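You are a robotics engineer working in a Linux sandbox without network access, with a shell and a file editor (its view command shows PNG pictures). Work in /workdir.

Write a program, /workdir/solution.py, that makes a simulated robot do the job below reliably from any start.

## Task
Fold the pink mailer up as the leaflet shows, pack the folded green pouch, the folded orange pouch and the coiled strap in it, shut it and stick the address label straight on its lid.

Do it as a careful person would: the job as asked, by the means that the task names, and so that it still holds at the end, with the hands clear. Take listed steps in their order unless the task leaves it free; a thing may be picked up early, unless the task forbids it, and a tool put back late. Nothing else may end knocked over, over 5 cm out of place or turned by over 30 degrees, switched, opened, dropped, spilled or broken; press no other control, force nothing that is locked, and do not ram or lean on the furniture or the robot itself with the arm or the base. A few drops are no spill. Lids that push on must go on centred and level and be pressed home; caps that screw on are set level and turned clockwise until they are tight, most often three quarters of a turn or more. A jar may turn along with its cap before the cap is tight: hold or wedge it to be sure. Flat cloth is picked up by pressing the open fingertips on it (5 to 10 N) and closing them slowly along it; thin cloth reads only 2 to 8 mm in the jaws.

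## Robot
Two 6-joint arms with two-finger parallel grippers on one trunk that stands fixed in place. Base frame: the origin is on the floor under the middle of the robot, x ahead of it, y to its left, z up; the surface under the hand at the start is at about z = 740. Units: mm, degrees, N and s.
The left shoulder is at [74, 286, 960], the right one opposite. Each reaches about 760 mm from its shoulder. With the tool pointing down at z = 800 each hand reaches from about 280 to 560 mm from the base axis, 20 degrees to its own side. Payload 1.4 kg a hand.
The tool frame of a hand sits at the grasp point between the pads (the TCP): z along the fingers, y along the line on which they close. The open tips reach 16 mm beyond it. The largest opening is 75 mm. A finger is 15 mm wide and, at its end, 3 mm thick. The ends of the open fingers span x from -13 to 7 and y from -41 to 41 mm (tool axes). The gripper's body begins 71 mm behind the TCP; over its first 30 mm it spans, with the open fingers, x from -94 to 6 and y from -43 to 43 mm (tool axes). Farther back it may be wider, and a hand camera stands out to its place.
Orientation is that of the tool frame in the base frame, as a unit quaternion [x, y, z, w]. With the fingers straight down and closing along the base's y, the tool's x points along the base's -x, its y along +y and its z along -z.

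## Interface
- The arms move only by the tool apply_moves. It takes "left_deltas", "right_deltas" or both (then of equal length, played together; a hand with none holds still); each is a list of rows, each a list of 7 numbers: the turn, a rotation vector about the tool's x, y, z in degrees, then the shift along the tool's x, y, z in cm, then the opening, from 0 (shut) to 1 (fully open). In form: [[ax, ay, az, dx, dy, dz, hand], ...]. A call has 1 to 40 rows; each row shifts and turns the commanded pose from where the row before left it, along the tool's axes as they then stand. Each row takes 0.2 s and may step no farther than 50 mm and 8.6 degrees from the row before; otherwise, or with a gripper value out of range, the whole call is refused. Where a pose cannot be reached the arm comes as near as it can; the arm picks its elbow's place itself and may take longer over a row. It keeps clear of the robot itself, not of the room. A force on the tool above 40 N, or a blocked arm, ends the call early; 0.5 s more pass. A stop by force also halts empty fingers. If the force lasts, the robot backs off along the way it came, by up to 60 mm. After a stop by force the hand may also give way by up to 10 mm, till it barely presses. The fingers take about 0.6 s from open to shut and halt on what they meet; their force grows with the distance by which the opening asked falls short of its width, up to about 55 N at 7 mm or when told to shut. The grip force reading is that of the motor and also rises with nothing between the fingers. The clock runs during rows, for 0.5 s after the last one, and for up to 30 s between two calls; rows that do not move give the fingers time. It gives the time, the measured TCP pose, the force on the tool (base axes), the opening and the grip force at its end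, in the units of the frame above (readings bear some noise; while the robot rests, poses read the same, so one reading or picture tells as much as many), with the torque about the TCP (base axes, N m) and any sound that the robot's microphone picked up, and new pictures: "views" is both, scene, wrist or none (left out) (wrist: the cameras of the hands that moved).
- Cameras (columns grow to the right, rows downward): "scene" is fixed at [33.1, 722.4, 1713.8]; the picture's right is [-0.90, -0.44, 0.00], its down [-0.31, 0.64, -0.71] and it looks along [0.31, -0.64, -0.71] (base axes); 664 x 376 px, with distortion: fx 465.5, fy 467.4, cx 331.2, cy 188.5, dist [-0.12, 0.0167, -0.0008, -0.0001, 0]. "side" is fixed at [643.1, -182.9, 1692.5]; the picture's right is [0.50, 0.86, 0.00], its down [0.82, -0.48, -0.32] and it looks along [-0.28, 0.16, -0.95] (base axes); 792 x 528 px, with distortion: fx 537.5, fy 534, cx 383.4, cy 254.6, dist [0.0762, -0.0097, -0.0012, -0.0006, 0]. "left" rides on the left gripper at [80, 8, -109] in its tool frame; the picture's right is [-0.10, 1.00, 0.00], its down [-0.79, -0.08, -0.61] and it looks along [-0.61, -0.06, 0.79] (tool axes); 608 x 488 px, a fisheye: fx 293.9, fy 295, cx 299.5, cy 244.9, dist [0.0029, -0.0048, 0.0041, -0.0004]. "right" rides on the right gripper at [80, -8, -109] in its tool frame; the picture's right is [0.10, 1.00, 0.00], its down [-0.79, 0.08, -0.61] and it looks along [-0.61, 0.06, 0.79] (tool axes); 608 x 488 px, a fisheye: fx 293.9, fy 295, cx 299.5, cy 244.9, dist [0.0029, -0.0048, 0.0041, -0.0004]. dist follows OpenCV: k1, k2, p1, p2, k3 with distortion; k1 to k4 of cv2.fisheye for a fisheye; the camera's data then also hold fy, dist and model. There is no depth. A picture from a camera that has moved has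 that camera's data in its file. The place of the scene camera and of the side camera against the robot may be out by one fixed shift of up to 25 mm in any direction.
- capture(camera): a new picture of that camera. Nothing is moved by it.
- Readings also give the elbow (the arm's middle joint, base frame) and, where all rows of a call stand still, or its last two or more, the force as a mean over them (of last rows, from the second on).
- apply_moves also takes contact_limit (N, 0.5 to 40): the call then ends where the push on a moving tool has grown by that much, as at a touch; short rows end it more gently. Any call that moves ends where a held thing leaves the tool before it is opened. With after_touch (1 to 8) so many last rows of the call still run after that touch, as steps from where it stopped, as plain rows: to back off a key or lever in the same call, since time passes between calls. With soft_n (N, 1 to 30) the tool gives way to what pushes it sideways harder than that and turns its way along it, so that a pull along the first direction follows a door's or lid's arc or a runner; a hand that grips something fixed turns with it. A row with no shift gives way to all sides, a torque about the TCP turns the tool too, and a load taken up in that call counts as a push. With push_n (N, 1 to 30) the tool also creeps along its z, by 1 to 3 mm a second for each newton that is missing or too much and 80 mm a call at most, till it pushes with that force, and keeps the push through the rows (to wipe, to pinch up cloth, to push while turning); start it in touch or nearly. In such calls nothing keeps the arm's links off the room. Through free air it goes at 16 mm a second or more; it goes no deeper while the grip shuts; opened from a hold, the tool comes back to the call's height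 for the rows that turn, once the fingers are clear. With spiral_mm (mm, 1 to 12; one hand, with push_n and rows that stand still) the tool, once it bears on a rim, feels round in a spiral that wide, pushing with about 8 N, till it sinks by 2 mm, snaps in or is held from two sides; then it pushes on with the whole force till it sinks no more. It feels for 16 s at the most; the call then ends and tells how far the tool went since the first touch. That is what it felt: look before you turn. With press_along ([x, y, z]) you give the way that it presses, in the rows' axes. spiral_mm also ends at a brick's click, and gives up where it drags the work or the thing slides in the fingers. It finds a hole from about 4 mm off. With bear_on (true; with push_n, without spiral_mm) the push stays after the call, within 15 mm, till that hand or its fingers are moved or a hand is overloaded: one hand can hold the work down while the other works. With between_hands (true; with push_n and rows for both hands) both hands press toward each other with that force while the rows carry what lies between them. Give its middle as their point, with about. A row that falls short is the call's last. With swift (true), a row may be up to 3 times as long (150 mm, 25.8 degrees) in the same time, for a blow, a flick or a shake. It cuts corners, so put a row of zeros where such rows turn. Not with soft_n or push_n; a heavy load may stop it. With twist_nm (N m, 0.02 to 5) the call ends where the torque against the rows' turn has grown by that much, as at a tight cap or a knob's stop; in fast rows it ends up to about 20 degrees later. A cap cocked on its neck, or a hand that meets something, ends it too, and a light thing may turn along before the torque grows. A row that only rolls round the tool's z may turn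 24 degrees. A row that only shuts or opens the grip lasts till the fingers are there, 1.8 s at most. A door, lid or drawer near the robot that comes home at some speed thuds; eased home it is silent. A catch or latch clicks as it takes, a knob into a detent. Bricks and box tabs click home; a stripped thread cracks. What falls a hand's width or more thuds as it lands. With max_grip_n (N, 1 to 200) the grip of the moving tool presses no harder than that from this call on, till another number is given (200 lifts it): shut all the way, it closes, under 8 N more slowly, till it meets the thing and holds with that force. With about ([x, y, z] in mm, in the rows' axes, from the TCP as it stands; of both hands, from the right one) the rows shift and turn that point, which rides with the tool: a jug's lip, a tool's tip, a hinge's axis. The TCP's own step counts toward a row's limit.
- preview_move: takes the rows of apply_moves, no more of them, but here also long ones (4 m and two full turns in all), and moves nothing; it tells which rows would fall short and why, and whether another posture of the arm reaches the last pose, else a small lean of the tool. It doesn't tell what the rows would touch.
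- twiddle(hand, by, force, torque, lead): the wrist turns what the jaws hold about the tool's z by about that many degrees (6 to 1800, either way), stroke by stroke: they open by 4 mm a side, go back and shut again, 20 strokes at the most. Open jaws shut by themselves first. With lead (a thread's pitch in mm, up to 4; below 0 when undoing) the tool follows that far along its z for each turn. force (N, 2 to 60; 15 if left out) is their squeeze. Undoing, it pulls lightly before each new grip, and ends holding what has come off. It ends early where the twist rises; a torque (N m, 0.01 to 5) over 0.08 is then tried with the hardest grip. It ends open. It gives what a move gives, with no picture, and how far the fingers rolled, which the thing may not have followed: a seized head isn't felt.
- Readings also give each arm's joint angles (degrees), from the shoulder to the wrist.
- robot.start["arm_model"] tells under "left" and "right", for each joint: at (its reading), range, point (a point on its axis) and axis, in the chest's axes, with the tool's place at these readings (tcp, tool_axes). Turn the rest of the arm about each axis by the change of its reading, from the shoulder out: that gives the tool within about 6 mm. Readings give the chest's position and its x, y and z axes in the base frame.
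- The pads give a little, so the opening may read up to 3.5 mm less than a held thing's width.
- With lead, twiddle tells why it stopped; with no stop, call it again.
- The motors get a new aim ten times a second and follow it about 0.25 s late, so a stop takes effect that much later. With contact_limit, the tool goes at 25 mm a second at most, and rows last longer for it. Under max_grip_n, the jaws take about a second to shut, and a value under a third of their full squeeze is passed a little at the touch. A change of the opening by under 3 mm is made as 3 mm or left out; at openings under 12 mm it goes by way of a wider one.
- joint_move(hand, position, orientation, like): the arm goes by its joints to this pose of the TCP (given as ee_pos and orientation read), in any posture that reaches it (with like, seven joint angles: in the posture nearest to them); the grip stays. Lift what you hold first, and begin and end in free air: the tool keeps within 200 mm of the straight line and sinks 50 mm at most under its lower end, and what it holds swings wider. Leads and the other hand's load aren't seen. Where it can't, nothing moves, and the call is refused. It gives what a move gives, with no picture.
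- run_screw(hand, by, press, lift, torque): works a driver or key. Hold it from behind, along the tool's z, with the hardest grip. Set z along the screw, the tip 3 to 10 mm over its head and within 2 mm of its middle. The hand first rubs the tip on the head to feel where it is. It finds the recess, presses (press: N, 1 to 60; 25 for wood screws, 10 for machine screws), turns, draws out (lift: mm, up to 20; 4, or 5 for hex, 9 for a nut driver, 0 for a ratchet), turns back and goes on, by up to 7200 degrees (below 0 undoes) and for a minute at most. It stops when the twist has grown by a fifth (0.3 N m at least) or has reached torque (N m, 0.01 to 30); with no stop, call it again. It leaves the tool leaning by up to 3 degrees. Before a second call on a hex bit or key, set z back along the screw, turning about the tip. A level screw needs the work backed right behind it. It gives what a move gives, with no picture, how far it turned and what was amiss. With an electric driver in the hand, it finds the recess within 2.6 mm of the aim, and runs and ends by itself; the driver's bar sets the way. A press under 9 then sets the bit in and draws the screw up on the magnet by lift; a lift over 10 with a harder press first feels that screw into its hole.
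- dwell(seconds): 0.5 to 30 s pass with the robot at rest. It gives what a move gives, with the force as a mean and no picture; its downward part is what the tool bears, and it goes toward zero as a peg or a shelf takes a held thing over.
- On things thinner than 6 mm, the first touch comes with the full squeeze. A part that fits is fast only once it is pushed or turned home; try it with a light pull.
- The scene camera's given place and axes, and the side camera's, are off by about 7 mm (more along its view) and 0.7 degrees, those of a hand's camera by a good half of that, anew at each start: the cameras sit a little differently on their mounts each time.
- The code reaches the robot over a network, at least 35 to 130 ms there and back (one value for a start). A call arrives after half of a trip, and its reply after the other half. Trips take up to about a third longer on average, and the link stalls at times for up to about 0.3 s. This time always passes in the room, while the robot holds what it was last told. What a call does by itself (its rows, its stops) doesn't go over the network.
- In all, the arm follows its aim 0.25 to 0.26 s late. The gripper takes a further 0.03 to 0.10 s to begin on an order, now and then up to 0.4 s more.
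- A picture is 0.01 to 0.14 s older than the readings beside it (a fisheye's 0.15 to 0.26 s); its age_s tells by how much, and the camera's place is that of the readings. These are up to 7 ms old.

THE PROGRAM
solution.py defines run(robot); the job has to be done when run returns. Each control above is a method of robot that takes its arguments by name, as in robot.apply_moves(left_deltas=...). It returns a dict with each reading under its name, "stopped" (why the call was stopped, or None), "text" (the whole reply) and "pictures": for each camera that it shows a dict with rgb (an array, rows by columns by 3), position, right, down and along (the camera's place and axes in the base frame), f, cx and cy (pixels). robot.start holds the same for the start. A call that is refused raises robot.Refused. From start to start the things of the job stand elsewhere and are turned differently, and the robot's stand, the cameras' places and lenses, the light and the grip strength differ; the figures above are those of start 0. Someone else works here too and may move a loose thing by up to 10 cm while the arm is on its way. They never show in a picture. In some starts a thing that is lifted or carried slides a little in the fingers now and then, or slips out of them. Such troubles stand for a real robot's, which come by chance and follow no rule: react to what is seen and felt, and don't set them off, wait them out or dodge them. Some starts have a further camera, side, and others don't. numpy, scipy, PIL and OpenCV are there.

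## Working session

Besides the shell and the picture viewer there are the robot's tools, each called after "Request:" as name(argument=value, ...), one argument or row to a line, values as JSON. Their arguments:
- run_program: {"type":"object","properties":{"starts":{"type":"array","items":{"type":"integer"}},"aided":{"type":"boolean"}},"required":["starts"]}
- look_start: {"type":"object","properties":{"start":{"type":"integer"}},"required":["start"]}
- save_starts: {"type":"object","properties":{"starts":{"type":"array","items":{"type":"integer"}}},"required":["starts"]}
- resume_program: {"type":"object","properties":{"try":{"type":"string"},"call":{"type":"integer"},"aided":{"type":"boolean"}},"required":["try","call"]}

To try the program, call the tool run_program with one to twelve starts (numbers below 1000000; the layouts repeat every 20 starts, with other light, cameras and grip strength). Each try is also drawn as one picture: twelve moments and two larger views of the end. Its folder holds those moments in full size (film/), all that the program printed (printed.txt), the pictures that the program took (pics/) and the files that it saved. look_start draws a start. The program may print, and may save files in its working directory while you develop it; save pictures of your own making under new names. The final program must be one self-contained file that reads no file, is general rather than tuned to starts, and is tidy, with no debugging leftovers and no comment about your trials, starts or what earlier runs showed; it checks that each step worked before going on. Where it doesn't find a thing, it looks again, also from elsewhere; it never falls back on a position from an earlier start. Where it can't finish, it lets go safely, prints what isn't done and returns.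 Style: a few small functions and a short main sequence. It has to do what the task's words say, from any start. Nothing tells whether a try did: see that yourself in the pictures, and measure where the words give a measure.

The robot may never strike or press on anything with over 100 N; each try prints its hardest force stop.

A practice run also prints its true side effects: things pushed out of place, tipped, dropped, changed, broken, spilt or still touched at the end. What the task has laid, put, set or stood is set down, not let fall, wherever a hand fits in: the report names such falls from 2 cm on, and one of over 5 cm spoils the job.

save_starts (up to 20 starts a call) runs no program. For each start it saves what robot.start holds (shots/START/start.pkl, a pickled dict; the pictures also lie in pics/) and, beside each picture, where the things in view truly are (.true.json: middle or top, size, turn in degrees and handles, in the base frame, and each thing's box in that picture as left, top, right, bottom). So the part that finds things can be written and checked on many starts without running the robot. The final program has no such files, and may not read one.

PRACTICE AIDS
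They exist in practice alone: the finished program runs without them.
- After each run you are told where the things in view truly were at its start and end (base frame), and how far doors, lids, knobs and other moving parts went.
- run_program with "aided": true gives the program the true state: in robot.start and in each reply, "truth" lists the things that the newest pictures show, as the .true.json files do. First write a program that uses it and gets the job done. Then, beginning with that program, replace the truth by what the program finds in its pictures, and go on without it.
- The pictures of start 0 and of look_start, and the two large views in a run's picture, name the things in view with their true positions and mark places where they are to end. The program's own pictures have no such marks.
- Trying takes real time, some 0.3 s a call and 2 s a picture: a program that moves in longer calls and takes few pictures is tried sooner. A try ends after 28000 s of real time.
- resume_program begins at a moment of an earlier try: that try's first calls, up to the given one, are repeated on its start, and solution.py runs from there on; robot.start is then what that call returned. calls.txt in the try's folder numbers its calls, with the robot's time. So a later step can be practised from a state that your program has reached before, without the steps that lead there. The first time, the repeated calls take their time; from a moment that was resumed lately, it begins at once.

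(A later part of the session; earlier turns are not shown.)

```bash
cd /workdir; cat dev/exp.py dev/lib.py
```

```text
from cal import *
import sys, glob, re
TIP=np.array([0.,0,16])
def aim(zdir,xhint):
    z=unit(zdir); x=unit(np.asarray(xhint,float)-z*np.dot(xhint,z)); return np.c_[x,np.cross(z,x),z]
def lean(toward,deg):
    return unit(toward)*np.sin(np.radians(deg))-Z*np.cos(np.radians(deg))
SHORT={'left ':'L','right ':'R','front ':'f','back ':'b','outer wall':'out','inner wall':'inn','wall top':'top','lid wing':'wing','tuck flap':'tuck'}
class Halt(Exception): pass
class Dev(Bot):
    def __init__(self,robot,resume=None):
        self.sn=int(re.search(r'start(\d+)',os.getcwd()).group(1)); sys.stdout=open('log.txt','w',buffering=1)
        super().__init__(robot)
        s0=pickle.load(open(f'/workdir/shots/{self.sn}/start.pkl','rb')); self.arm={h:Arm(s0,h) for h in HANDS}
        self.states={}; self.load={h:np.zeros(6) for h in HANDS}
        if resume:
            self.states={k:v for k,v in pickle.load(open(f'/workdir/runs/{resume[0]}/states.pkl','rb')).items() if k<=resume[1]}
            self.cmd,self.grip,self.goal,self.M,self.last=copy.deepcopy(self.states[resume[1]]); self.n=resume[1]; self.load=self.last.get('load',self.load)
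        else: self.M=mailer_frame(robot.start)
        f=f'/workdir/dev/cal_{self.sn}.pkl'
        if not os.path.exists(f): pickle.dump(self.calib(),open(f,'wb'))
        self.tr=pickle.load(open(f,'rb'))
        if not resume: self.goal={h:self.real(h) for h in HANDS}
    def calib(self):
        rng=np.random.default_rng(1); out={}
        park={'left':pose(DOWN,[300,380,960]),'right':pose(DOWN,[300,-380,960])}; self.rows({h:[park[h]] for h in HANDS})
        for h,sg in (('left',-1),('right',1)):
            cs=[]
            while len(cs)<10:
                p=tf(self.M,[sg*rng.uniform(-30,120),rng.uniform(-30,130),rng.uniform(60,160)]); az=np.degrees(np.arctan2(p[1]+sg*300,p[0]-60))
                T=pose(rot(Z,az)@rot(Y,rng.uniform(-40,8))@rot(X,rng.uniform(-30,30))@rot(Z,rng.uniform(-80,80))@DOWN,p)
                if p[0]<290 or min(self.arm[h].ik(blend(self.cmd[h],T,s))[1] for s in (.25,.5,.75,1))<6: continue
                self.go(h,T); self.go(h,T); cs.append(self.snap(h))
            self.go(h,park[h]); out[h]=calibrate(self.arm[h],cs,self.M); print(out[h].info)
        return out
    def save(self):
        if hasattr(self,'goal'):
            self.states[self.n]=copy.deepcopy((self.cmd,self.grip,self.goal,self.M,{**{k:v for k,v in self.last.items() if k not in('pictures','text')},'load':self.load})); pickle.dump(self.states,open('states.pkl','wb'))
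    def real(self,h): return self.tr[h].true(self.arm[h].ik(self.at(h),self.q(h))[0])
    def tool(self,R,p,tip=TIP): return self.M@pose(R,np.asarray(p,float)-R@np.asarray(tip,float))
    def move(self,paths,grips=None,step=25,turn=7,**kw):
        paths={h:(p if isinstance(p,list) else [p]) for h,p in paths.items()}; n=max(len(p) for p in paths.values())
        out={h:[] for h in paths}; q={h:self.q(h) for h in paths}; worst={h:99 for h in paths}
        for i in range(n):
            nxt={h:p[min(i,len(p)-1)] for h,p in paths.items()}
            m=int(max(1,*[np.ceil(max(np.linalg.norm(nxt[h][:3,3]-self.goal[h][:3,3])/step,np.linalg.norm(rotvec(self.goal[h][:3,:3].T@nxt[h][:3,:3]))/turn)-1e-6) for h in paths]))
            for h in paths:
                for k in range(m):
                    C,q[h],mg=self.tr[h].command(blend(self.goal[h],nxt[h],(k+1)/m),q[h]); out[h].append(C)
                    if mg<worst[h]: worst[h]=mg; wq=q[h]
                self.goal[h]=nxt[h]
        for h in paths:
            if worst[h]<2: print('  ?? margin',h,worst[h],wq)
            if worst[h]<-5: raise SystemExit
        r=self.rows(out,grips,step=48,turn=8.4,**kw)
        if r['stopped'] or 'out of reach' in r['text']:
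            for h in paths: self.goal[h]=self.real(h)
        self.save(); return r
    def tell(self,h,tag='',tip=TIP):
        A=inv(self.M)@self.real(h); G=inv(self.M)@self.goal[h]
        print(f"[{self.n}] {tag} {h[0]} tip {tf(A,tip)} err {tf(A,tip)-tf(G,tip)} {rotvec(A[:3,:3]@G[:3,:3].T)} F {self.M[:3,:3].T@self.last[h+'_ft_force']} gap {self.last[h+'_finger_gap']}")
    def look(self,tag='',cams=('side',),follow=False,only=None):
        T={}
        for c in cams: rec=self.snap(c,tag); T.update(truth(rec))
        m=T.get('pink mailer')
        def nm(k):
            for a,b_ in SHORT.items(): k=k.replace(a,b_)
            return k
        Mn=mailer_frame(rec) if m else self.M; D=inv(self.M)@Mn
        print(f"[{self.n}] {tag} t={self.last['time_s']} moved {D[:2,3]} {rotvec(D[:3,:3])[2]:.0f} z {m and m['centre'][2]} tilt {m and m['tilt']} |",' '.join(f"{nm(k)}={t['now']:.0f}" for k,t in sorted(T.items()) if 'now' in t and (abs(t['now'])>.5 if only is None else nm(k) in only)))
        if follow: self.M=Mn
        self.now={nm(k).replace('wall',''):t['now'] for k,t in T.items() if 'now' in t}
        self.save(); return T
    def wait(self,s): self.last=self.robot.apply_moves(right_deltas=[[0]*6+[self.grip['right']]]*int(s*5)); self.n+=1; self.save()
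    def need(self,k,lo,hi=999):
        if not lo<=self.now.get(k,lo)<=hi: print('  !! need',k,self.now[k]); raise Halt

    def path(self,paths,speed=120,spin=35,**kw):
        """paths: {hand: [(T,gap)...]} ; gap in mm or None"""
        paths={h:(p if isinstance(p,list) else [p]) for h,p in paths.items()}; n=max(map(len,paths.values()))
        goals={h:[] for h in paths}; seq={h:[] for h in paths}; gap={h:self.grip[h]*75 for h in paths}; q={h:self.q(h) for h in paths}; worst={h:(99,0) for h in paths}
        for i in range(n):
            nxt={h:p[min(i,len(p)-1)] for h,p in paths.items()}
            m=int(max(1,*[np.ceil(max(np.linalg.norm(nxt[h][0][:3,3]-self.goal[h][:3,3])*5/speed,np.linalg.norm(rotvec(self.goal[h][:3,:3].T@nxt[h][0][:3,:3]))*5/spin,np.linalg.norm((nxt[h][2][:3] if len(nxt[h])>2 else 0)-self.load[h][:3])/3)-1e-6) for h in paths]))
            for h,(T,g,*w) in nxt.items():
                g=gap[h] if g is None else g; w=w[0] if w else np.zeros(6)
                for k in range(1,m+1):
                    C,q[h],mg=self.tr[h].command(blend(self.goal[h],T,k/m),q[h],self.load[h]+(w-self.load[h])*k/m); seq[h].append((C,gap[h]+(g-gap[h])*k/m)); goals[h].append(blend(self.goal[h],T,k/m))
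                    if mg<worst[h][0]: worst[h]=(mg,q[h],i)
                self.goal[h]=T; gap[h]=g; self.load[h]=w
        for h in paths:
            if worst[h][0]<7: print('  ?? margin',self.n,h,*worst[h])
            if worst[h][0]<-5 and getattr(self,"strict",True): raise SystemExit
        self.check(goals,seq); i=0; N=len(seq[h])
        while i<N:
            args={}
            for h in seq:
                rows=args[h+'_deltas']=[]
                for C,g in seq[h][i:i+40]:
                    D=inv(self.cmd[h])@C; self.cmd[h]=C; self.grip[h]=float(np.clip(g/75,0,1))
                    rows.append([float(x) for x in (*rotvec(D[:3,:3]),*(D[:3,3]/10),self.grip[h])])
            r=self.last=self.robot.apply_moves(**args,**kw); self.n+=1
            extra=[l[:200] for l in r['text'].split('\n') if l and not l.startswith(('time_s','left_','right_','chest','left joints allow','right joints allow','stops so far'))]
            if extra: print('  ..',self.n,extra)
            if r['stopped'] and 'left the tool' in r['stopped']:
                i+=int(re.search(r'row (\d+)',r['stopped']).group(1))-1
                was=dict(self.cmd); self.cmd={h:self.at(h) for h in HANDS}; self.rows({h:[seq[h][max(i-1,0)][0] if h in seq else was[h]] for h in HANDS},{h:seq[h][i][1]/75 for h in seq},step=40)
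                continue
            if r['stopped'] or 'out of reach' in r['text']:
                print('  !!',r['stopped']); self.snap('scene'); raise Halt
            i+=40
        self.save(); return r
    def W(self,s,p,z,x=(0,-1,0),gap=0,pad=None,M=None,depth=0,force=(0,0,0),at=None):
        """way point: fingertip at p in the mailer frame, mirrored for s=-1"""
        m=np.array([s,1,1.]); R=aim(m*z,m*x); tip=np.array([0,0,16.-depth])
        if pad is not None: tip[1]=gap/2*np.sign(R[:,1]@(m*pad))
        M=self.M if M is None else M; T=M@pose(R,m*p-R@tip); F=M[:3,:3]@(m*force)
        return T,gap,np.r_[F,np.cross(T[:3,:3]@(tip*[1,1 if at is None else at,1])/1000,F)]
    ang={}
    def check(self,*a): pass
    def back(self,h,d,gap=None): return self.goal[h]@pose(None,[0,0,-d]),gap
    def up(self,h,d,gap=None): return pose(None,[0,0,d])@self.goal[h],gap
HAND={1:'right',-1:'left'}
def L(u,v=0): return unit([np.tan(np.radians(u)),np.tan(np.radians(v)),-1])
def polar(a): return np.array([np.cos(np.radians(a)),np.sin(np.radians(a))])
import numpy as np, cv2, pickle, os
from scipy.spatial.transform import Rotation as Rot
np.set_printoptions(precision=1, suppress=True, linewidth=200)
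HANDS = ('left', 'right')
def unit(v):
    v = np.asarray(v, float); return v/np.linalg.norm(v)
def rot(axis, deg):
    x, y, z = unit(axis); a = np.radians(deg)
    K = np.array([[0,-z,y],[z,0,-x],[-y,x,0]])
    return np.eye(3)+np.sin(a)*K+(1-np.cos(a))*K@K
def pose(R=None, p=(0,0,0)):
    T = np.eye(4); T[:3,3] = p
    if R is not None: T[:3,:3] = R
    return T
def inv(T): return pose(T[:3,:3].T, -T[:3,:3].T@T[:3,3])
def tf(T, P): return np.asarray(P, float)@T[:3,:3].T+T[:3,3]
def turn_about(point, axis, deg):
    R = rot(axis, deg); return pose(R, np.asarray(point)-R@point)
def rotvec(R): return np.degrees(Rot.from_matrix(R).as_rotvec())
def expm(x): return pose(Rot.from_rotvec(np.radians(x[3:6])).as_matrix(), x[:3])
def blend(A, B, s):
    return pose(A[:3,:3]@Rot.from_rotvec(np.radians(rotvec(A[:3,:3].T@B[:3,:3]))*s).as_matrix(), A[:3,3]*(1-s)+B[:3,3]*s)
DOWN = np.diag([-1.,1,-1])
X, Y, Z = np.eye(3)
J = [0,1,3,4,5,6]
class Arm:
    def __init__(self, start, hand):
        m = start['arm_model'][hand]
        C = pose(np.array(start['chest axes']).T, start['chest position'])
        self.at = np.array(m['at'])[J]; self.range = np.array(m['range'])[J]
        self.point = tf(C, np.array(m['point'])[J]); self.axis = np.array([unit(C[:3,:3]@m['axis'][j]) for j in J])
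        self.tool = read_pose(start, hand); self.base = np.eye(4)
    def fk(self, q, jac=False):
        T = self.base; P=[]; A=[]
        for p, a, d in zip(self.point, self.axis, np.asarray(q)-self.at):
            P.append(tf(T,p)); A.append(T[:3,:3]@a)
            T = T@turn_about(p, a, d)
        T = T@self.tool
        if not jac: return T
        P=np.array(P);A=np.array(A)
        return T, np.vstack([np.cross(A, T[:3,3]-P).T*np.pi/180, A.T]), P, A
    def ik(self, T, q=None):
        if q is None:
            d = T[:3,3]-120*T[:3,2]-self.point[0]
            q = np.array([np.degrees(np.arctan2(d[1],d[0]))*self.axis[0][2], 30, 90, 50, 90, 0.])
        q = np.array(q, float); W = np.array([1,1,1,3,3,3.])
        for _ in range(60):
            F, Jm, _, _ = self.fk(q, True)
            e = np.r_[T[:3,3]-F[:3,3], rotvec(T[:3,:3]@F[:3,:3].T)]*W
            if np.abs(e).max() < 0.05: break
            A = Jm*W[:,None]
            dq = np.linalg.solve(A.T@A+0.05*np.eye(6), A.T@e)
            q = q+dq*min(1, 20/np.abs(dq).max())
        margin = np.minimum(q-self.range[:,0], self.range[:,1]-q).min()
        return q, (margin if np.abs(e).max() < 1 else -99)
def read_pose(r, h): return pose(Rot.from_quat(r[h+'_orientation']).as_matrix(), r[h+'_ee_pos'])
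def cam_pose(c):
    R = np.array([c['right'], c['down'], c['along']], float).T
    u,_,v = np.linalg.svd(R)
    return pose(u@v, c['position'])
def project(c, P):
    """camera-frame points -> pixels"""
    x, y, z = np.moveaxis(np.asarray(P, float), -1, 0); k = c['dist']
    if c.get('model') == 'fisheye':
        r = np.hypot(x,y)+1e-9; t = np.arctan2(r,z); t2=t*t
        s = t*(1+t2*(k[0]+t2*(k[1]+t2*(k[2]+t2*k[3]))))/r
        u, v = x*s, y*s
    else:
        a, b = x/z, y/z; r2 = np.minimum(a*a+b*b, 2)
        s = 1+r2*(k[0]+r2*(k[1]+r2*k[4]))
        u = a*s+2*k[2]*a*b+k[3]*(r2+2*a*a); v = b*s+k[2]*(r2+2*b*b)+2*k[3]*a*b
    return np.stack([c['f']*u+c['cx'], c['fy']*v+c['cy']], -1)
def rays(c, px):
    K = np.array([[c['f'],0,c['cx']],[0,c['fy'],c['cy']],[0,0,1.]]); px=np.asarray(px,float); sh=px.shape[:-1]; px=px.reshape(-1,2)
    if c.get('model') == 'fisheye':
        m = (px-[c['cx'],c['cy']])/[c['f'],c['fy']]; s = np.linalg.norm(m,axis=1)+1e-9; t=s.copy(); k=c['dist']
        for _ in range(6):
            t2=t*t; t = s/(1+t2*(k[0]+t2*(k[1]+t2*(k[2]+t2*k[3]))))
        d = np.c_[m/s[:,None]*np.sin(t)[:,None], np.cos(t)]
    else:
        d = np.c_[cv2.undistortPoints(px[:,None], K, np.array(c['dist'],float))[:,0], np.ones(len(px))]
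        d /= np.linalg.norm(d,axis=1)[:,None]
    return d.reshape(*sh,3)
class Bot:
    def __init__(self, robot):
        self.robot = robot; self.last = robot.start; self.log=[]
        s0 = robot.start if 'arm_model' in robot.start else pickle.load(open('/workdir/shots/0/start.pkl','rb'))
        self.arm = {h: Arm(s0, h) for h in HANDS}
        self.cmd = {h: read_pose(robot.start, h) for h in HANDS}
        self.grip = {h: min(1,robot.start[h+'_finger_gap']/75) for h in HANDS}
        self.n=0
    def q(self, h): return np.array(self.last[h+'_joint angles'])[J]
    def at(self, h): return read_pose(self.last, h)
    def rows(self, paths, grips=None, step=25, turn=7, **kw):
        """paths: {hand: [T...]} of equal length"""
        n = max(len(p) for p in paths.values()); seq = {h: [] for h in paths}; prev = {h: self.cmd[h] for h in paths}
        for i in range(n):
            nxt = {h: p[min(i,len(p)-1)] for h,p in paths.items()}
            m = int(max(1, *[np.ceil(max(np.linalg.norm(nxt[h][:3,3]-prev[h][:3,3])/step, np.linalg.norm(rotvec(prev[h][:3,:3].T@nxt[h][:3,:3]))/turn)-1e-6) for h in paths]))
            for h in paths: seq[h] += [blend(prev[h], nxt[h], (k+1)/m) for k in range(m)]
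            prev = nxt
        for h,g in (grips or {}).items(): self.grip[h] = g
        N = len(next(iter(seq.values())))
        for i in range(0, N, 40):
            args = {}
            for h in seq:
                out = []
                for T in seq[h][i:i+40]:
                    D = inv(self.cmd[h])@T; self.cmd[h] = T
                    out.append([float(x) for x in (*rotvec(D[:3,:3]), *(D[:3,3]/10), self.grip[h])])
                args[h+'_deltas'] = out
            r = self.last = self.robot.apply_moves(**args, **kw); self.n+=1
            short = 'out of reach' in r['text']
            extra = [l for l in r['text'].split('\n') if not l.startswith(('time_s','left_','right_','chest','left joints allow','right joints allow'))]
            if extra: print('  ..', extra)
            if r['stopped'] or short:
                print('  !!', r['stopped'])
                for h in seq: self.cmd[h] = self.at(h)
                break
        return r
    def go(self, h, T, grip=None, **kw):
        return self.rows({h: T if isinstance(T, list) else [T]}, None if grip is None else {h: grip}, **kw)
    def say(self, h, tag=''):
        A=self.at(h); C=self.cmd[h]
        print(f"[{self.n}] {tag} {h} at {A[:3,3]} err {A[:3,3]-C[:3,3]} {rotvec(A[:3,:3]@C[:3,:3].T)} F {np.array(self.last[h+'_ft_force'])} gap {self.last[h+'_finger_gap']} t {self.last['time_s']}")
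    def snap(self, cam, tag=''):
        r = self.robot.capture(camera=cam); self.n+=1
        rec = dict(r['pictures'][cam]); rec.update(cam=cam, tag=tag, n=self.n, read={k:v for k,v in self.last.items() if k not in ('pictures','text','truth','arm_model')}, truth=r.get('truth'))
        pickle.dump(rec, open(f'snap_{self.n:04d}_{cam}.pkl','wb'))
        return rec
def truth(r): return {t['name'].replace('pink mailer ',''): t for t in r['truth']}
def mailer_frame(r):
    m = truth(r)['pink mailer']; return pose(rot(Z, m['yaw']), [*m['centre'][:2], 740])
```

```bash
cd /workdir; cat dev/cal.py dev/flat.py dev/box.py
```

```text
from flat import *
import copy
from scipy.optimize import least_squares
def edge_fit(c, img, C, P, T, radii, free=6, floor=0.05):
    """P points, T tangents (bright side on the left in the picture is decided by sign), C camera pose"""
def finger_edges(gap=75):
    E=[]
    for s in (-1,1):
        g=gap/2
        for a,b,inside in (((7,g+2.8,15),(7,g+6.6,-7),(7,g,0)),((7,g+.6,16),(7,g+2.2,16),(7,g+1,0)),((6,g,16),(-5,g,16),(7,g+3,0))):
            for t in np.linspace(0,1,8): E.append([np.array(a)*(1-t)+np.array(b)*t,np.subtract(b,a),inside]); E[-1]=np.array(E[-1])*[1,s,1]
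    return np.array(E)
def find_fingers(cs):
    """camera pose in the true tool frame"""
    c=cs[0]; h=c['cam']
    K=np.mean([inv(read_pose(k['read'],h))@cam_pose(k) for k in cs],0); K=pose(Rot.from_matrix(K[:3,:3]).as_matrix(),K[:3,3])
    m=np.mean([magenta(k['rgb'])[0] for k in cs],0); E=finger_edges()
    def geom(d):
        Ki=inv(pose(None,d)@K); px=project(c,tf(Ki,E[:,0])); t=project(c,tf(Ki,E[:,0]+.01*E[:,1]))-px
        n=np.c_[t[:,1],-t[:,0]]; n/=np.linalg.norm(n,axis=1)[:,None]
        n*=-np.sign(((project(c,tf(Ki,E[:,2]))-px)*n).sum(1))[:,None]
        return px,n
    def score(d,w):
        px,n=geom(d); v=grab(m,np.stack([px+w*n,px-w*n],1)); return np.mean(v[:,0]-v[:,1])
    g=np.arange(-12,12.1,2); best=max(([x,y,z] for x in g for y in g for z in g[::2]),key=lambda d:score(np.array(d),1.5))
    d=np.array(best,float)
    for _ in range(6):
        px,n=geom(d); pl=grab(m,px[:,None]+np.arange(-2.5,2.51,.5)[None,:,None]*n[:,None])
        lo=pl[:,:2].mean(1);hi=pl[:,-2:].mean(1); r=-(np.clip((pl-lo[:,None])/(hi-lo+1e-6)[:,None],0,1).sum(1)-5.5)*.5
        Jm=np.stack([((geom(d+e*.01)[0]-px)*n).sum(1)/.01 for e in np.eye(3)],1)
        d=d+np.linalg.lstsq(Jm,r,rcond=None)[0]
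    return K,d,np.std(r)
def hand_mask(c,K,gap=75):
    im=np.zeros(c['rgb'].shape[:2],np.uint8); g=gap/2
    hulls=[[(x,s*y,z) for x,y,z in ((7,g,16),(7,g+3,16),(-7,g,16),(7,g+7,-9),(7,g+28,-50),(7,g+28,-75),(-94,g,-50),(-94,g+28,-50),(7,g,-75),(-94,g,-75))] for s in(-1,1)]
    hulls.append([(x,y,z) for x in(7,-94) for y in(-50,50) for z in(-62,-140)])
    for H in hulls:
        H=np.array(H,float); pts=(H[:,None,None]+np.linspace(0,1,5)[:,None]*(H[None,:,None]-H[:,None,None])).reshape(-1,3)
        cv2.fillConvexPoly(im,cv2.convexHull(project(c,tf(inv(K),pts)).astype(np.int32)),1)
    y,x=np.indices(im.shape); im[np.hypot(x-c['cx'],y-c['cy'])>315]=1
    return cv2.dilate(im,np.ones((9,9)))
def grav(arm,q):
    T,Jm,P,A=arm.fk(q,True)
    coms=np.array([(P[1]+P[2])/2,(P[2]+P[3])/2,(P[3]+P[4])/2,P[5],tf(T,[-40,0,-100])]); m=np.array([1.3,1.0,.4,.35,.7])
    return np.array([0]+[A[j]@np.cross(((coms[j-1:]-P[j])*m[j-1:,None]).sum(0)/1000,[0,0,-9.81]) for j in range(1,6)])
SIG=np.array([2]*6+[3]*3+[.5]*3+[3]*3+[1]*3+[.1,.1,.5,.5,.5]); MEAN=np.r_[np.zeros(18),.05,0,.6,.5,0]
SOFT=57.3/np.array([72,72,68,10.3,10.5,10])
class Truer:
    def __init__(self,arm): self.arm=arm; self.x=MEAN.copy(); self.K=None; self.views=[]
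    def parts(self,x): return pose(None,[350,0,740])@expm(x[12:18])@pose(None,[-350,0,-740]), expm(x[6:12])
    def true(self,q,x=None,g=None):
        x=self.x if x is None else x; g=grav(self.arm,q) if g is None else g; B,E=self.parts(x)
        return B@self.arm.fk(q+x[:6]+np.r_[0,x[18:]]*g)@E
    def command(self,T,q=None,load=None):
        B,E=self.parts(self.x); qt,m=self.arm.ik(inv(B)@T@inv(E),q)
        q=qt-self.x[:6]-np.r_[0,self.x[18:]]*grav(self.arm,qt-self.x[:6])
        if load is not None and np.any(load):
            _,_,P,A=self.arm.fk(qt,True); d=SOFT*np.array([a@(np.cross((T[:3,3]-p)/1000,load[:3])+load[3:]) for p,a in zip(P,A)]); q=q+d/max(1,np.abs(d).max()/13.5,np.linalg.norm(d@A)/27)
        m=min(np.minimum(q-self.arm.range[:,0],self.arm.range[:,1]-q).min(),99 if m>-99 else m)
        return self.arm.fk(q),q,m
    def solve(self):
        G=[grav(self.arm,q) for q,T in self.views]
        def err(x):
            return np.array([np.r_[E[:3,3],rotvec(E[:3,:3])] for E in (inv(T)@self.true(q,x,g) for (q,T),g in zip(self.views,G))])
        self.x=least_squares(lambda x:np.r_[(err(x)/[1,1,1,.25,.25,.25]).ravel(),(x-MEAN)/SIG],self.x,max_nfev=6).x
        return err(self.x)
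BL=model(half)
def calibrate(arm,cs,M):
    t=Truer(arm); K,d,s=find_fingers(cs); t.K=pose(None,d)@K; mask=hand_mask(cs[0],t.K)
    for c in cs:
        h=c['cam']; T0=read_pose(c['read'],h); q=arm.ik(T0,np.array(c['read'][h+'_joint angles'])[J])[0]
        C,i=fit(c,inv(M)@cam_pose(c),*BL,mask=mask)
        if (i['ok']&(np.abs(i['r'])<1.5)).sum()>80: t.views.append((q,M@C@inv(t.K)))
    e=t.solve(); t.info=f'fingers {d} {s:.2f} views {len(t.views)} rms {np.sqrt((e**2).mean(0))} x {t.x}'
    return t
from lib import *
from scipy import ndimage
TH=2.7
half=[(0,-106.5),(7,-109.5),(10,-116.6),(93.5,-116.6),(93.5,-115),(120,-113),(144,-99.5),(144,-63.5),(140,-59.5),(96,-59.5),(96,-57.6),(156.3,-57.6),(156.3,-53),(222,-50.3),(222,50.3),(156.3,53),(156.3,57.6),(96,57.6),(96,59.5),(140,59.5),(144,63.5),(144,99.5),(120,113),(93.5,115),(93.5,117.3),(85,117.3),(85,121),(97.5,123.5),(109,131),(120,142.5),(135.7,165),(135.7,202),(85,220),(85,226.7),(80,226.7),(80,260),(78,269),(74,275.5),(68,279.5),(60,281),(0,281)]
def sample(poly,step=5):
    poly=np.array(poly,float); P=[];N=[]
    for a,b in zip(poly,np.roll(poly,-1,0)):
        L=np.linalg.norm(b-a)
        if L<4: continue
        n=max(1,int(L/step))
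        for s in (np.arange(n)+.5)/n: P.append(a+(b-a)*s); N.append([(b-a)[1]/L,-(b-a)[0]/L])
    return np.array(P),np.array(N)
def model(half):
    out=half+[(-u,v) for u,v in half[::-1]]
    P,N=sample(out)
    keep=~((np.abs(np.abs(P[:,1])-59)<2)&(np.abs(P[:,0])<144))&~((np.abs(P[:,1]-118)<5)&(np.abs(P[:,0])<100))
    P,N=P[keep],N[keep]
    return np.c_[P,np.full(len(P),TH)],np.c_[N,np.zeros(len(N))]
def magenta(rgb):
    f=cv2.GaussianBlur(rgb.astype(np.float32),(0,0),0.8)
    return (f[...,0]+f[...,2]-2*f[...,1]), f.sum(2)/3
def grab(img,px): return cv2.remap(img,px[...,0].astype(np.float32),px[...,1].astype(np.float32),cv2.INTER_LINEAR,borderValue=np.nan if img.ndim==2 else 0)
def fit(c,C,P,N,radii=(36,28,20,14,8,5,4,4),mask=None):
    """C: camera pose in the mailer frame"""
    m,I=magenta(c['rgb']); q=np.clip(m/(I+15),0.03,0.25)
    for rad in radii:
        Pc=tf(inv(C),P); px=project(c,Pc); t=project(c,tf(inv(C),P+np.cross(Z,N)*.5))-px
        n=np.c_[t[:,1],-t[:,0]]; n/=np.linalg.norm(n,axis=1)[:,None]
        n*=np.sign(((project(c,tf(inv(C),P+N*.5))-px)*n).sum(1))[:,None]
        s=np.arange(-rad-3,rad+3.01,.5); pts=px[:,None]+s[None,:,None]*n[:,None]
        prof=grab(q,pts); g=prof[:,:-6]-prof[:,6:]; g=ndimage.gaussian_filter1d(np.nan_to_num(g),1,axis=1); ss=s[3:-3]
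        k=np.argmax(g*(1-.5*(ss/(rad+2))**2),1); st=g[np.arange(len(k)),k]
        d=ss[k]
        # subpixel: half level of the linear magenta
        pl=grab(m,px[:,None]+(d[:,None]+np.arange(-3,3.01,.5))[...,None]*n[:,None])
        hi=pl[:,:2].mean(1);lo=pl[:,-2:].mean(1)
        d=d+(np.clip((pl-lo[:,None])/(hi-lo+1e-6)[:,None],0,1).sum(1)-6.5)*.5
        o=px+(d+4)[:,None]*n
        col=grab(c['rgb'].astype(np.float32),o[:,None])[:,0]
        ok=(st>0.09)&np.isfinite(d)&(Pc[:,2]>0)
        if mask is not None: ok&=grab(mask.astype(np.float32),(px+np.nan_to_num(d)[:,None]*n)[:,None])[:,0]<.01
        d=np.nan_to_num(d)
        Jm=np.stack([((project(c,tf(inv(C@expm(e*.01)),P))-px)*n).sum(1)/.01 for e in np.eye(6)],1)
        x=np.zeros(6)
        for _ in range(8):
            r=d-Jm@x; w=ok/(1+(r/(max(rad/6,.6)))**2)**2
            H=(Jm*w[:,None]).T@Jm+np.diag([.01]*3+[.1]*3)
            x=np.linalg.solve(H,(Jm*w[:,None]).T@d)
        C=C@expm(x)
    scale=((project(c,tf(inv(C),P+N*.5))-project(c,tf(inv(C),P)))*n).sum(1)*2
    return C,dict(r=r,ok=ok,w=w,H=H,px=px,scale=scale)
from lib import *
from scipy.spatial import ConvexHull
MID=1.35
def rect(u0,u1,v0,v1): return [(u0,v0),(u1,v0),(u1,v1),(u0,v1)]
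def sym(h): return h+[(-u,v) for u,v in h[::-1]]
PAN={'base':(None,None,None,rect(-95.7,95.7,-56.6,56.6)),
 'front':('base',(0,-56.6),-X,sym([(0,-106.5),(7,-109.5),(10,-116.6),(93.5,-116.6),(93.5,-56.6)])),
 'back':('base',(0,56.6),X,rect(-93.5,93.5,56.6,117.3)),
 'lid':('back',(0,117.3),X,rect(-85,85,117.3,227.1)),
 'tuck':('lid',(0,227.1),X,sym([(80,227.1),(80,260),(78,269),(74,275.5),(68,279.5),(60,281)]))}
for s,n in((1,'R'),(-1,'L')):
    m=lambda P,k=1:[(s*u,k*v) for u,v in P]
    ear=[(92.4,59.5),(140,59.5),(144,63.5),(144,99.5),(120,113),(92.4,115)]
    PAN.update({n+'out':('base',(s*95.7,0),-s*Y,m(rect(95.7,156.8,-57.6,57.6))),n+'top':(n+'out',(s*156.8,0),-s*Y,m(rect(156.8,163.6,-53,53))),
      n+'inn':(n+'top',(s*163.6,0),-s*Y,m([(163.6,-53),(222,-50.3),(222,50.3),(163.6,53)])),
      n+'fear':('front',(s*92.4,0),-s*Y,m(ear,-1)),n+'bear':('back',(s*92.4,0),-s*Y,m(ear)),
      n+'wing':('lid',(s*85,0),-s*Y,m([(85,121),(97.5,123.5),(109,131),(120,142.5),(135.7,165),(135.7,202),(85,220)]))})
def frames(a):
    F={}
    for n,(p,o,ax,_) in PAN.items(): F[n]=np.eye(4) if p is None else F[p]@turn_about([*o,MID],ax,a.get(n,0))
    return F
def grid(poly,step=2.5):
    P=np.array(poly,float); out=[]
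    for a,b in zip(P,np.roll(P,-1,0)): out+=list(np.linspace(a,b,int(np.linalg.norm(b-a)/step)+2))
    lo,hi=P.min(0),P.max(0)
    out+=[(u,v) for u in np.arange(lo[0],hi[0],step) for v in np.arange(lo[1],hi[1],step) if cv2.pointPolygonTest(P.astype(np.float32),(u,v),False)>0]
    return np.c_[out,np.full(len(out),MID)]
GRID={n:grid(p[3]) for n,p in PAN.items()}
def cyl(a,b,r,n=10):
    a,b=np.array(a,float),np.array(b,float); d=unit(b-a); e=unit(np.cross(d,[.3,.5,.8])); f=np.cross(d,e)
    return [p+r*(np.cos(t)*e+np.sin(t)*f) for p in(a,b) for t in np.arange(n)*2*np.pi/n]
def boxp(x,y,z): return [(a,b,c) for a in x for b in y for c in z]
def hand_parts(gap):
    g=gap/2; H={}
    for s in(1,-1):
        H[f'tip{s:+d}']=boxp((-6,7),(s*g,s*(g+2.8)),(16,))+boxp((-33,7),(s*g,s*(g+7)),(-9,))
        H[f'fin{s:+d}']=boxp((-33,7),(s*g,s*(g+7)),(-9,))+boxp((-94,7),(s*g,s*(g+27)),(-50,-62))
    H['body']=boxp((-94,7),(-48,48),(-65,-101)); H['neck']=cyl((-44,0,-100),(-44,0,-166),32)
    H['cam']=boxp((62,105),(-25,25),(-100,-135)); H['stalk']=boxp((0,70),(-15,15),(-112,-130))
    return {k:np.array(v,float) for k,v in H.items()}
def arm_parts(arm,q,T,gap):
    H={k:tf(T,v) for k,v in hand_parts(gap).items()}
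    F,_,P,A=arm.fk(q,True); E=T@inv(F); P=tf(E,P); A=A@E[:3,:3].T; o=tf(T,[-44,0,-166])
    H['wrist']=np.array(cyl(o-40*A[4],o+75*A[4],30)); H['fore']=np.array(cyl(P[3],P[2],36))
    return H
def gaps(H,a,skip=()):
    """H: hulls in the mailer frame -> {(part,panel):clearance}"""
    F=frames(a); out={}
    for k,V in H.items():
        eq=ConvexHull(V).equations; out[k,'table']=V[:,2].min(); lo,hi=V.min(0)-15,V.max(0)+15
        for n,G in GRID.items():
            if n in skip: continue
            P=tf(F[n],G); P=P[((P>lo)&(P<hi)).all(1)]
            if len(P): out[k,n]=(P@eq[:,:3].T+eq[:,3]).max(1).min()-MID
    return out
def draw(Hs,a,views=((0,0),(90,0),(0,90)),W=420,R=210,ctr=(30,20,80)):
    F=frames(a); ims=[]
    for az,el in views:
        im=np.full((W,W,3),255,np.uint8); V=rot(X,-(90-el))@rot(Z,-az)
        px=lambda P:(((np.asarray(P)-ctr)@V.T)[:,:2]*[1,-1]*W/2/R*16+W*8).astype(np.int32)
        for H,col in zip(Hs,((170,170,170),(230,190,140))):
            for k,P in H.items(): cv2.polylines(im,[cv2.convexHull(px(P))],True,(0,0,0) if k[:3] in('tip','fin') else col,1,cv2.LINE_AA,4)
        for n,p in PAN.items(): cv2.polylines(im,[px(tf(F[n],np.c_[p[3],np.full(len(p[3]),MID)]))],True,(180,0,220),1,cv2.LINE_AA,4)
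        ims.append(im)
    return np.hstack(ims)
def hull_gap(A,B):
    """lower bound of the distance between two convex point sets (Gilbert)"""
    D=(A[:,None]-B[None]).reshape(-1,3); x=D[np.argmin((D**2).sum(1))]; best=-99
    for _ in range(40):
        n=np.linalg.norm(x)
        if n<.05: break
        d=D@x/n; s=D[d.argmin()]; best=max(best,d.min())
        if n-best<.5: break
        e=s-x; x=x+e*np.clip(-x@e/(e@e),0,1)
    return max(best,-1)
def arms_gap(A,B,lim=20):
    best=(99,'')
    for k1,V1 in A.items():
        for k2,V2 in B.items():
            if (V1.min(0)-V2.max(0)).max()<lim and (V2.min(0)-V1.max(0)).max()<lim: best=min(best,(round(hull_gap(V1,V2)),k1+'|'+k2))
    return best
```

```bash
cd /workdir; cat dev/steps.py | sed -n 1,222p | grep -n "def cage\|def carry\|def slide" ; sed -n '/^def cage(/,/^def /p' dev/steps.py; sed -n '/^def carry(/,/^def /p' dev/steps.py; cat dev/dry.py; cat solution.py; cat tmp/lg.sh; cat tmp/show.py; cat tmp/mont.py
```

```text
18:def cage(b,G):
50:def carry(b,name,to,yaw):
72:def cage_front(b,G):
def cage(b,G):
    C=lambda s,u,v,z,M: b.W(s,[u,v,z],L(-10,5),M=M)
    both=lambda *w:{HAND[s]:[C(s,*x) for x in w] for s in(1,-1)}
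    M=b.M
    b.path(both((155,73,80,M),(155,73,15,M)))
    D=[blend(M,G,t) for t in np.linspace(0,1,6)]
    b.path(both((155,73,-4,M),(141,62,-4,M),*[(141,60,-4,m) for m in D],(141,54,-4,G)),50)
    b.path(both((152,70,-2,G),(155,73,60,G)),80); b.M=G; b.look('moved',follow=True)
def D(ln,az): return np.array([-np.sin(np.radians(ln))*np.cos(np.radians(az)),np.sin(np.radians(ln))*np.sin(np.radians(az)),-np.cos(np.radians(ln))])
def carry(b,name,to,yaw):
    t=b.look('item',('side',))[name]; c=np.array(t['centre']); h='right'
    for ln in range(0,46,5):
        az=np.degrees(np.arctan2(c[1]+300,c[0]-60)); R=rot(Z,az)@aim(lean(X,ln),-X); T=pose(R,[c[0],c[1],745+ln/8]-R@[0,0,14])
        if min(margin(b,h,T),margin(b,h,pose(None,[0,0,60])@T))>6: break
    G=pose(rot(Z,yaw-az),[*to,0])@pose(None,[-c[0],-c[1],0])@T; U=lambda T,z:pose(None,[0,0,z])@T
    b.path({h:[(U(T,70),75)]}); b.path({h:[(T,75)]},60); b.path({h:[(T,0)]*6},max_grip_n=20); b.tell(h,'grasp')
    b.path({h:[(U(T,30),0),(U(G,30),0),(G,0)]}); b.path({h:[(G,75)]*3+[(U(G,100),75)]},max_grip_n=200)
def back_wall(b):
# offline IK/clearance check of solution.py: python dev/dry.py [start]
import sys,os; sys.path.insert(0,'/workdir/dev'); sys.path.insert(0,'/workdir')
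from exp import *
import exp
from scipy.spatial import cKDTree
def body(arm,q,gap):
    """spheres (x,y,z,r) of hand and forearm"""
    T,_,P,A=arm.fk(q,True); g=gap/2; S=[]
    for s in(-1,1):
        S+=[(0,s*(g+2),12,5),(-10,s*(g+4),-8,12),(-20,s*(g+9),-30,18),(-55,s*(g+12),-45,18),(-10,s*(g+12),-50,18)]
        S+=[(x,s*25,-75,22) for x in(-12,-44,-76)]
    S+=[(-44,0,-110,32),(-44,0,-140,32),(0,0,-125,10),(30,0,-120,10),(60,0,-118,10),(85,0,-115,20)]
    S=np.array(S,float); S[:,:3]=tf(T,S[:,:3]); o=tf(T,[-44,0,-166])
    R=[(*(o+d*A[4]),32) for d in(-40,0,45)]+[(*(P[3]+(P[2]-P[3])*t),36) for t in np.linspace(0,1,7)]
    return np.vstack([S,R])
class Fake:
    class Refused(Exception): pass
    def __init__(s,start): s.start=start; s.b=None
    def reply(s):
        r=dict(s.b.last); r.update(text='',stopped=None)
        for h in HANDS:
            C=s.b.cmd[h]; q=s.b.arm[h].ik(C,s.b.q(h))[0] if h not in s.q else s.q[h]
            r[h+'_ee_pos']=C[:3,3]; r[h+'_orientation']=Rot.from_matrix(C[:3,:3]).as_quat(); r[h+'_joint angles']=np.insert(q,2,0); r[h+'_finger_gap']=s.b.grip[h]*75+4
        return r
    def apply_moves(s,**k):
        b=s.b; rows={h:k.get(h+'_deltas') for h in HANDS}; T={h:b.cmd[h] for h in HANDS}; seq={h:[] for h in HANDS}
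        n=max(len(r) for r in rows.values() if r)
        for h in HANDS:
            for r in (rows[h] or [[0]*6+[b.grip[h]]]*n)[::-1]:
                seq[h].insert(0,(T[h],r[6]*75)); T[h]=T[h]@inv(pose(Rot.from_rotvec(np.radians(r[:3])).as_matrix(),np.array(r[3:6])*10))
        s.q={h:b.q(h) for h in HANDS}; worst={}
        for i in range(n):
            B={}
            for h in HANDS:
                s.q[h],m=b.arm[h].ik(seq[h][i][0],s.q[h]); B[h]=body(b.arm[h],s.q[h],seq[h][i][1]); S=B[h]
                d=np.hypot(np.maximum(S[:,0]-110,0),np.maximum(np.abs(S[:,2]-890)-30,0))-S[:,3]
                for key,v in((h+' ik',m),(h+' bar',d.min()),(h+' table',(S[10:,2]-S[10:,3]).min()-740+12 if 0 else 99)): worst[key]=min(worst.get(key,(999,0)),(round(v),i))
            a,c=B.values(); d=(np.linalg.norm(a[:,None,:3]-c[None,:,:3],axis=2)-a[:,None,3]-c[None,:,3]).min(); worst['arms']=min(worst.get('arms',(999,0)),(round(d),i))
        bad={k:v for k,v in worst.items() if v[0]<(5 if 'ik' in k else 25)}
        if bad: print('   DRY',b.n+1,'rows',n,bad,file=sys.stderr)
        return s.reply()
    def preview_move(s,**k): return {'text':''}
    def dwell(s,seconds): return s.reply()
sn=int(sys.argv[1]) if len(sys.argv)>1 else 1
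os.makedirs(f'/workdir/tmp/dry_start{sn}',exist_ok=True); os.chdir(f'/workdir/tmp/dry_start{sn}')
st=pickle.load(open(f'/workdir/shots/{sn}/start.pkl','rb'))
import json
if 'truth' not in st:
    d=json.load(open(sorted(glob.glob(f'/workdir/shots/{sn}/pics/*side.true.json'))[0])); st['truth']=d if isinstance(d,list) else d.get('things',d)
f=Fake(st); f.q={}
init=Dev.__init__
def __init__(self,robot,resume=None):
    init(self,robot,resume); sys.stdout=sys.__stdout__; f.b=self
Dev.__init__=__init__; Dev.tell=lambda *a,**k:None; Dev.save=lambda s:None; Dev.strict=False
def look(self,tag='',cams=('side',),*a,**k): self.n+=len(cams); self.now={}; return truth(st)
Dev.look=look
from box import *
from plan import apart
def check(b,goals,seq):
    N=len(next(iter(goals.values()))); best={}
    for i in sorted({*range(1,N,3),N-1}):
        Hs={}
        for h in HANDS:
            T,g=(goals[h][i],seq[h][i][1]) if h in goals else (b.goal[h],b.grip[h]*75)
            Hs[h]={n:tf(inv(b.M),V) for n,V in arm_parts(b.arm[h],b.arm[h].ik(T,b.q(h))[0],T,g).items()}
            if h in goals:
                for (p,n),v in gaps({k:V for k,V in Hs[h].items() if k[:3]!='tip'},b.ang).items():
                    if v<(1 if p[:3]=='fin' else 10): best[h[0]+':'+n]=min(best.get(h[0]+':'+n,(99,)),(round(v),p,i))
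        v,k=arms_gap(Hs['left'],Hs['right'])
        if v<14: best['ARMS']=min(best.get('ARMS',(99,)),(v,k,i))
    if best: print('   HIT',b.n+1,'rows',N,' '.join(f'{k}/{p}{v:+d}@{i}' for k,(v,p,i) in best.items()),file=sys.stderr)
Dev.check=check
import solution; solution.run(f); print('dry done',f.b.n)
import sys; sys.path.insert(0,'/workdir/dev')
from s2 import *
@safe
def run(robot):
    b=Dev(robot,('067_start1',299)); A=b.ang; A.update(back=89,front=89,Lbear=90,Rbear=90,Lfear=90,Rfear=90,Lout=90,Ltop=90,Linn=90,Rout=90,Rtop=90,Rinn=90,Lwing=93,Rwing=93,tuck=90,lid=90)
    nudge(b,frame(430,5,-92)); stick(b)
sh /workdir/tmp/log.sh $1 | sed -E 's/ [LR](bear|fear|inn|out|top)=(8[89]|9[01])//g; s/ [fb]wall=(8[89]|9[01])//g'
import sys,glob,pickle; sys.path.insert(0,'/workdir/dev'); sys.path.insert(0,'/workdir/tmp')
from lib import *
from mont import mont
# show.py run cam [numbers|a-b] -> tmp/o.png ; fixed cameras are cropped round the mailer
run=sorted(glob.glob('/workdir/runs/*'+sys.argv[1]+'*'))[-1] if sys.argv[1]!='last' else sorted(glob.glob('/workdir/runs/*'))[-1]
cams=sys.argv[2].split(','); sel=sys.argv[3] if len(sys.argv)>3 else '0-9999'; cols=int(sys.argv[4]) if len(sys.argv)>4 else 4; W=int(sys.argv[5]) if len(sys.argv)>5 else 400
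R=float(sys.argv[6]) if len(sys.argv)>6 else 240
want=set()
for p in sel.split(','):
    a=p.split('-'); want|=set(range(int(a[0]),int(a[-1])+1))
ims=[]
for f in sorted(glob.glob(run+'/snap_*.pkl')):
    c=pickle.load(open(f,'rb'))
    if c['n'] not in want or (c['cam'] not in cams and cams!=['all']): continue
    im=c['rgb'][...,::-1].copy()
    if c['cam'] in('side','scene'):
        ctr=np.array(c['centre'] if 'centre' in c else truth(c)['pink mailer']['centre'])+[20,0,30]; Pc=tf(inv(cam_pose(c)),ctr); p=project(c,Pc); r=R*c['f']/Pc[2]
        A=np.float32([[W/2/r,0,W/2-p[0]*W/2/r],[0,W/2/r,W*.4-p[1]*W/2/r]]); im=cv2.warpAffine(im,A,(W,int(W*.8)),flags=cv2.INTER_CUBIC)
    else: im=cv2.resize(im,(W,int(W*.8)),interpolation=cv2.INTER_AREA if W<600 else cv2.INTER_CUBIC)
    cv2.putText(im,f"{c['n']} {c['tag']}",(4,16),0,.5,(0,255,255),1,cv2.LINE_AA); ims.append(im)
cv2.imwrite('/workdir/tmp/o.png',mont(ims,min(cols,len(ims)))); print(run,len(ims))
import cv2,numpy as np,sys
def mont(ims,cols,w=None):
    h0,w0=ims[0].shape[:2]
    if w is None: w=w0
    h=int(h0*w/w0)
    ims=[cv2.resize(i,(w,h),interpolation=cv2.INTER_AREA if w<i.shape[1] else cv2.INTER_CUBIC) for i in ims]
    while len(ims)%cols: ims.append(np.zeros_like(ims[0]))
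    return np.vstack([np.hstack(ims[i:i+cols]) for i in range(0,len(ims),cols)])
```

```bash
cd /workdir; for r in 052 053 054 055 056 057 058 059 060 061 062; do echo "== $r"; ls runs/${r}_start1/ | grep -v snap_ | tr '\n' ' '; echo; done; cat runs/052_start1/log.txt | cut -c1-170 | head -50; ls runs/052_start1/*.py 2>/dev/null
```

```text
== 052
calls.txt film film.png log.txt pics printed.txt solution.py states.pkl 
== 053
calls.txt film film.png log.txt pics printed.txt solution.py states.pkl 
== 054
calls.txt film film.png log.txt pics printed.txt solution.py states.pkl 
== 055
calls.txt film film.png log.txt pics printed.txt solution.py states.pkl 
== 056
calls.txt film film.png log.txt pics printed.txt solution.py states.pkl 
== 057
calls.txt film film.png log.txt pics printed.txt solution.py states.pkl 
== 058
calls.txt film film.png log.txt pics printed.txt solution.py states.pkl 
== 059
calls.txt film film.png log.txt pics printed.txt solution.py states.pkl 
== 060
calls.txt film film.png log.txt pics printed.txt solution.py states.pkl 
== 061
calls.txt film film.png log.txt pics printed.txt solution.py states.pkl 
== 062
calls.txt film film.png log.txt pics printed.txt solution.py states.pkl 
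[80] rest t=177.3 moved [0. 1.] 0 z 741.0 tilt 0 | bwall=82 fwall=7 Lfear=1 Linn=12 Ltop=1
[83] hold l tip [-59.8   0.9  -4. ] err [-9.8 -7.1 -6.7] [-0.9  1.7  0.3] F [-0.4 -0.9 26.9] gap 0.0
[84]  r tip [ 65.5 -92.5  12.7] err [ 1.2 -0.4  1.7] [ 0.3 -0.2  0.1] F [ 1.1 -3.7 -0.2] gap 45.9
[85] pad t=187.0 moved [0. 0.] 0 z 741.0 tilt 0 | bwall=82 fwall=7 Lbear=-27 Lfear=1 Linn=12 Ltop=1
[86]  r tip [ 68.3 -82.2  32.2] err [ 4.9  3.  -0.8] [ 0.6 -1.3 -0.5] F [-1.3 -2.7 -3.3] gap 45.9
[87] a30 t=188.7 moved [1. 2.] 1 z 741.0 tilt 0 | bwall=82 fwall=26 Lbear=-27 Lfear=1 Linn=12 Ltop=1
[88]  r tip [ 68.3 -66.7  50.5] err [ 6.2 -2.8 -5.2] [-0.8 -1.6 -0.1] F [ 0.2 -2.7 -3.1] gap 45.9
[89] a60 t=190.6 moved [1.1 3. ] 1 z 741.0 tilt 0 | bwall=82 fwall=48 Lbear=-27 Lfear=1 Linn=12 Ltop=1
[90]  r tip [ 68.9 -35.2  57. ] err [ 3.9  2.6 -0.2] [ 0.4 -0.4 -1.1] F [ 3.3 -5.2 -0.1] gap 24.8
[91] a100 t=193.0 moved [2.1 8. ] 4 z 741.0 tilt 0 | bwall=82 fwall=86 Lbear=-27 Lfear=1 Ltop=1
[93] rest t=195.5 moved [2.1 8. ] 4 z 741.0 tilt 0 | bwall=82 fwall=42 Lbear=-27 Lfear=1 Linn=12 Ltop=1 lid=1
[97] hold l tip [-156.    -7.9   -1.4] err [-6.  -7.9 -4.1] [-1.1  0.9 -0.1] F [-0.7 -4.6 24.7] gap 0.0
[100] 135 t=208.4 moved [-1.3 31.2] 10 z 741.0 tilt 0 | bwall=82 fwall=80 Lbear=-27 Lfear=1 Linn=12
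  !! need f 80.2
runs/052_start1/solution.py
```

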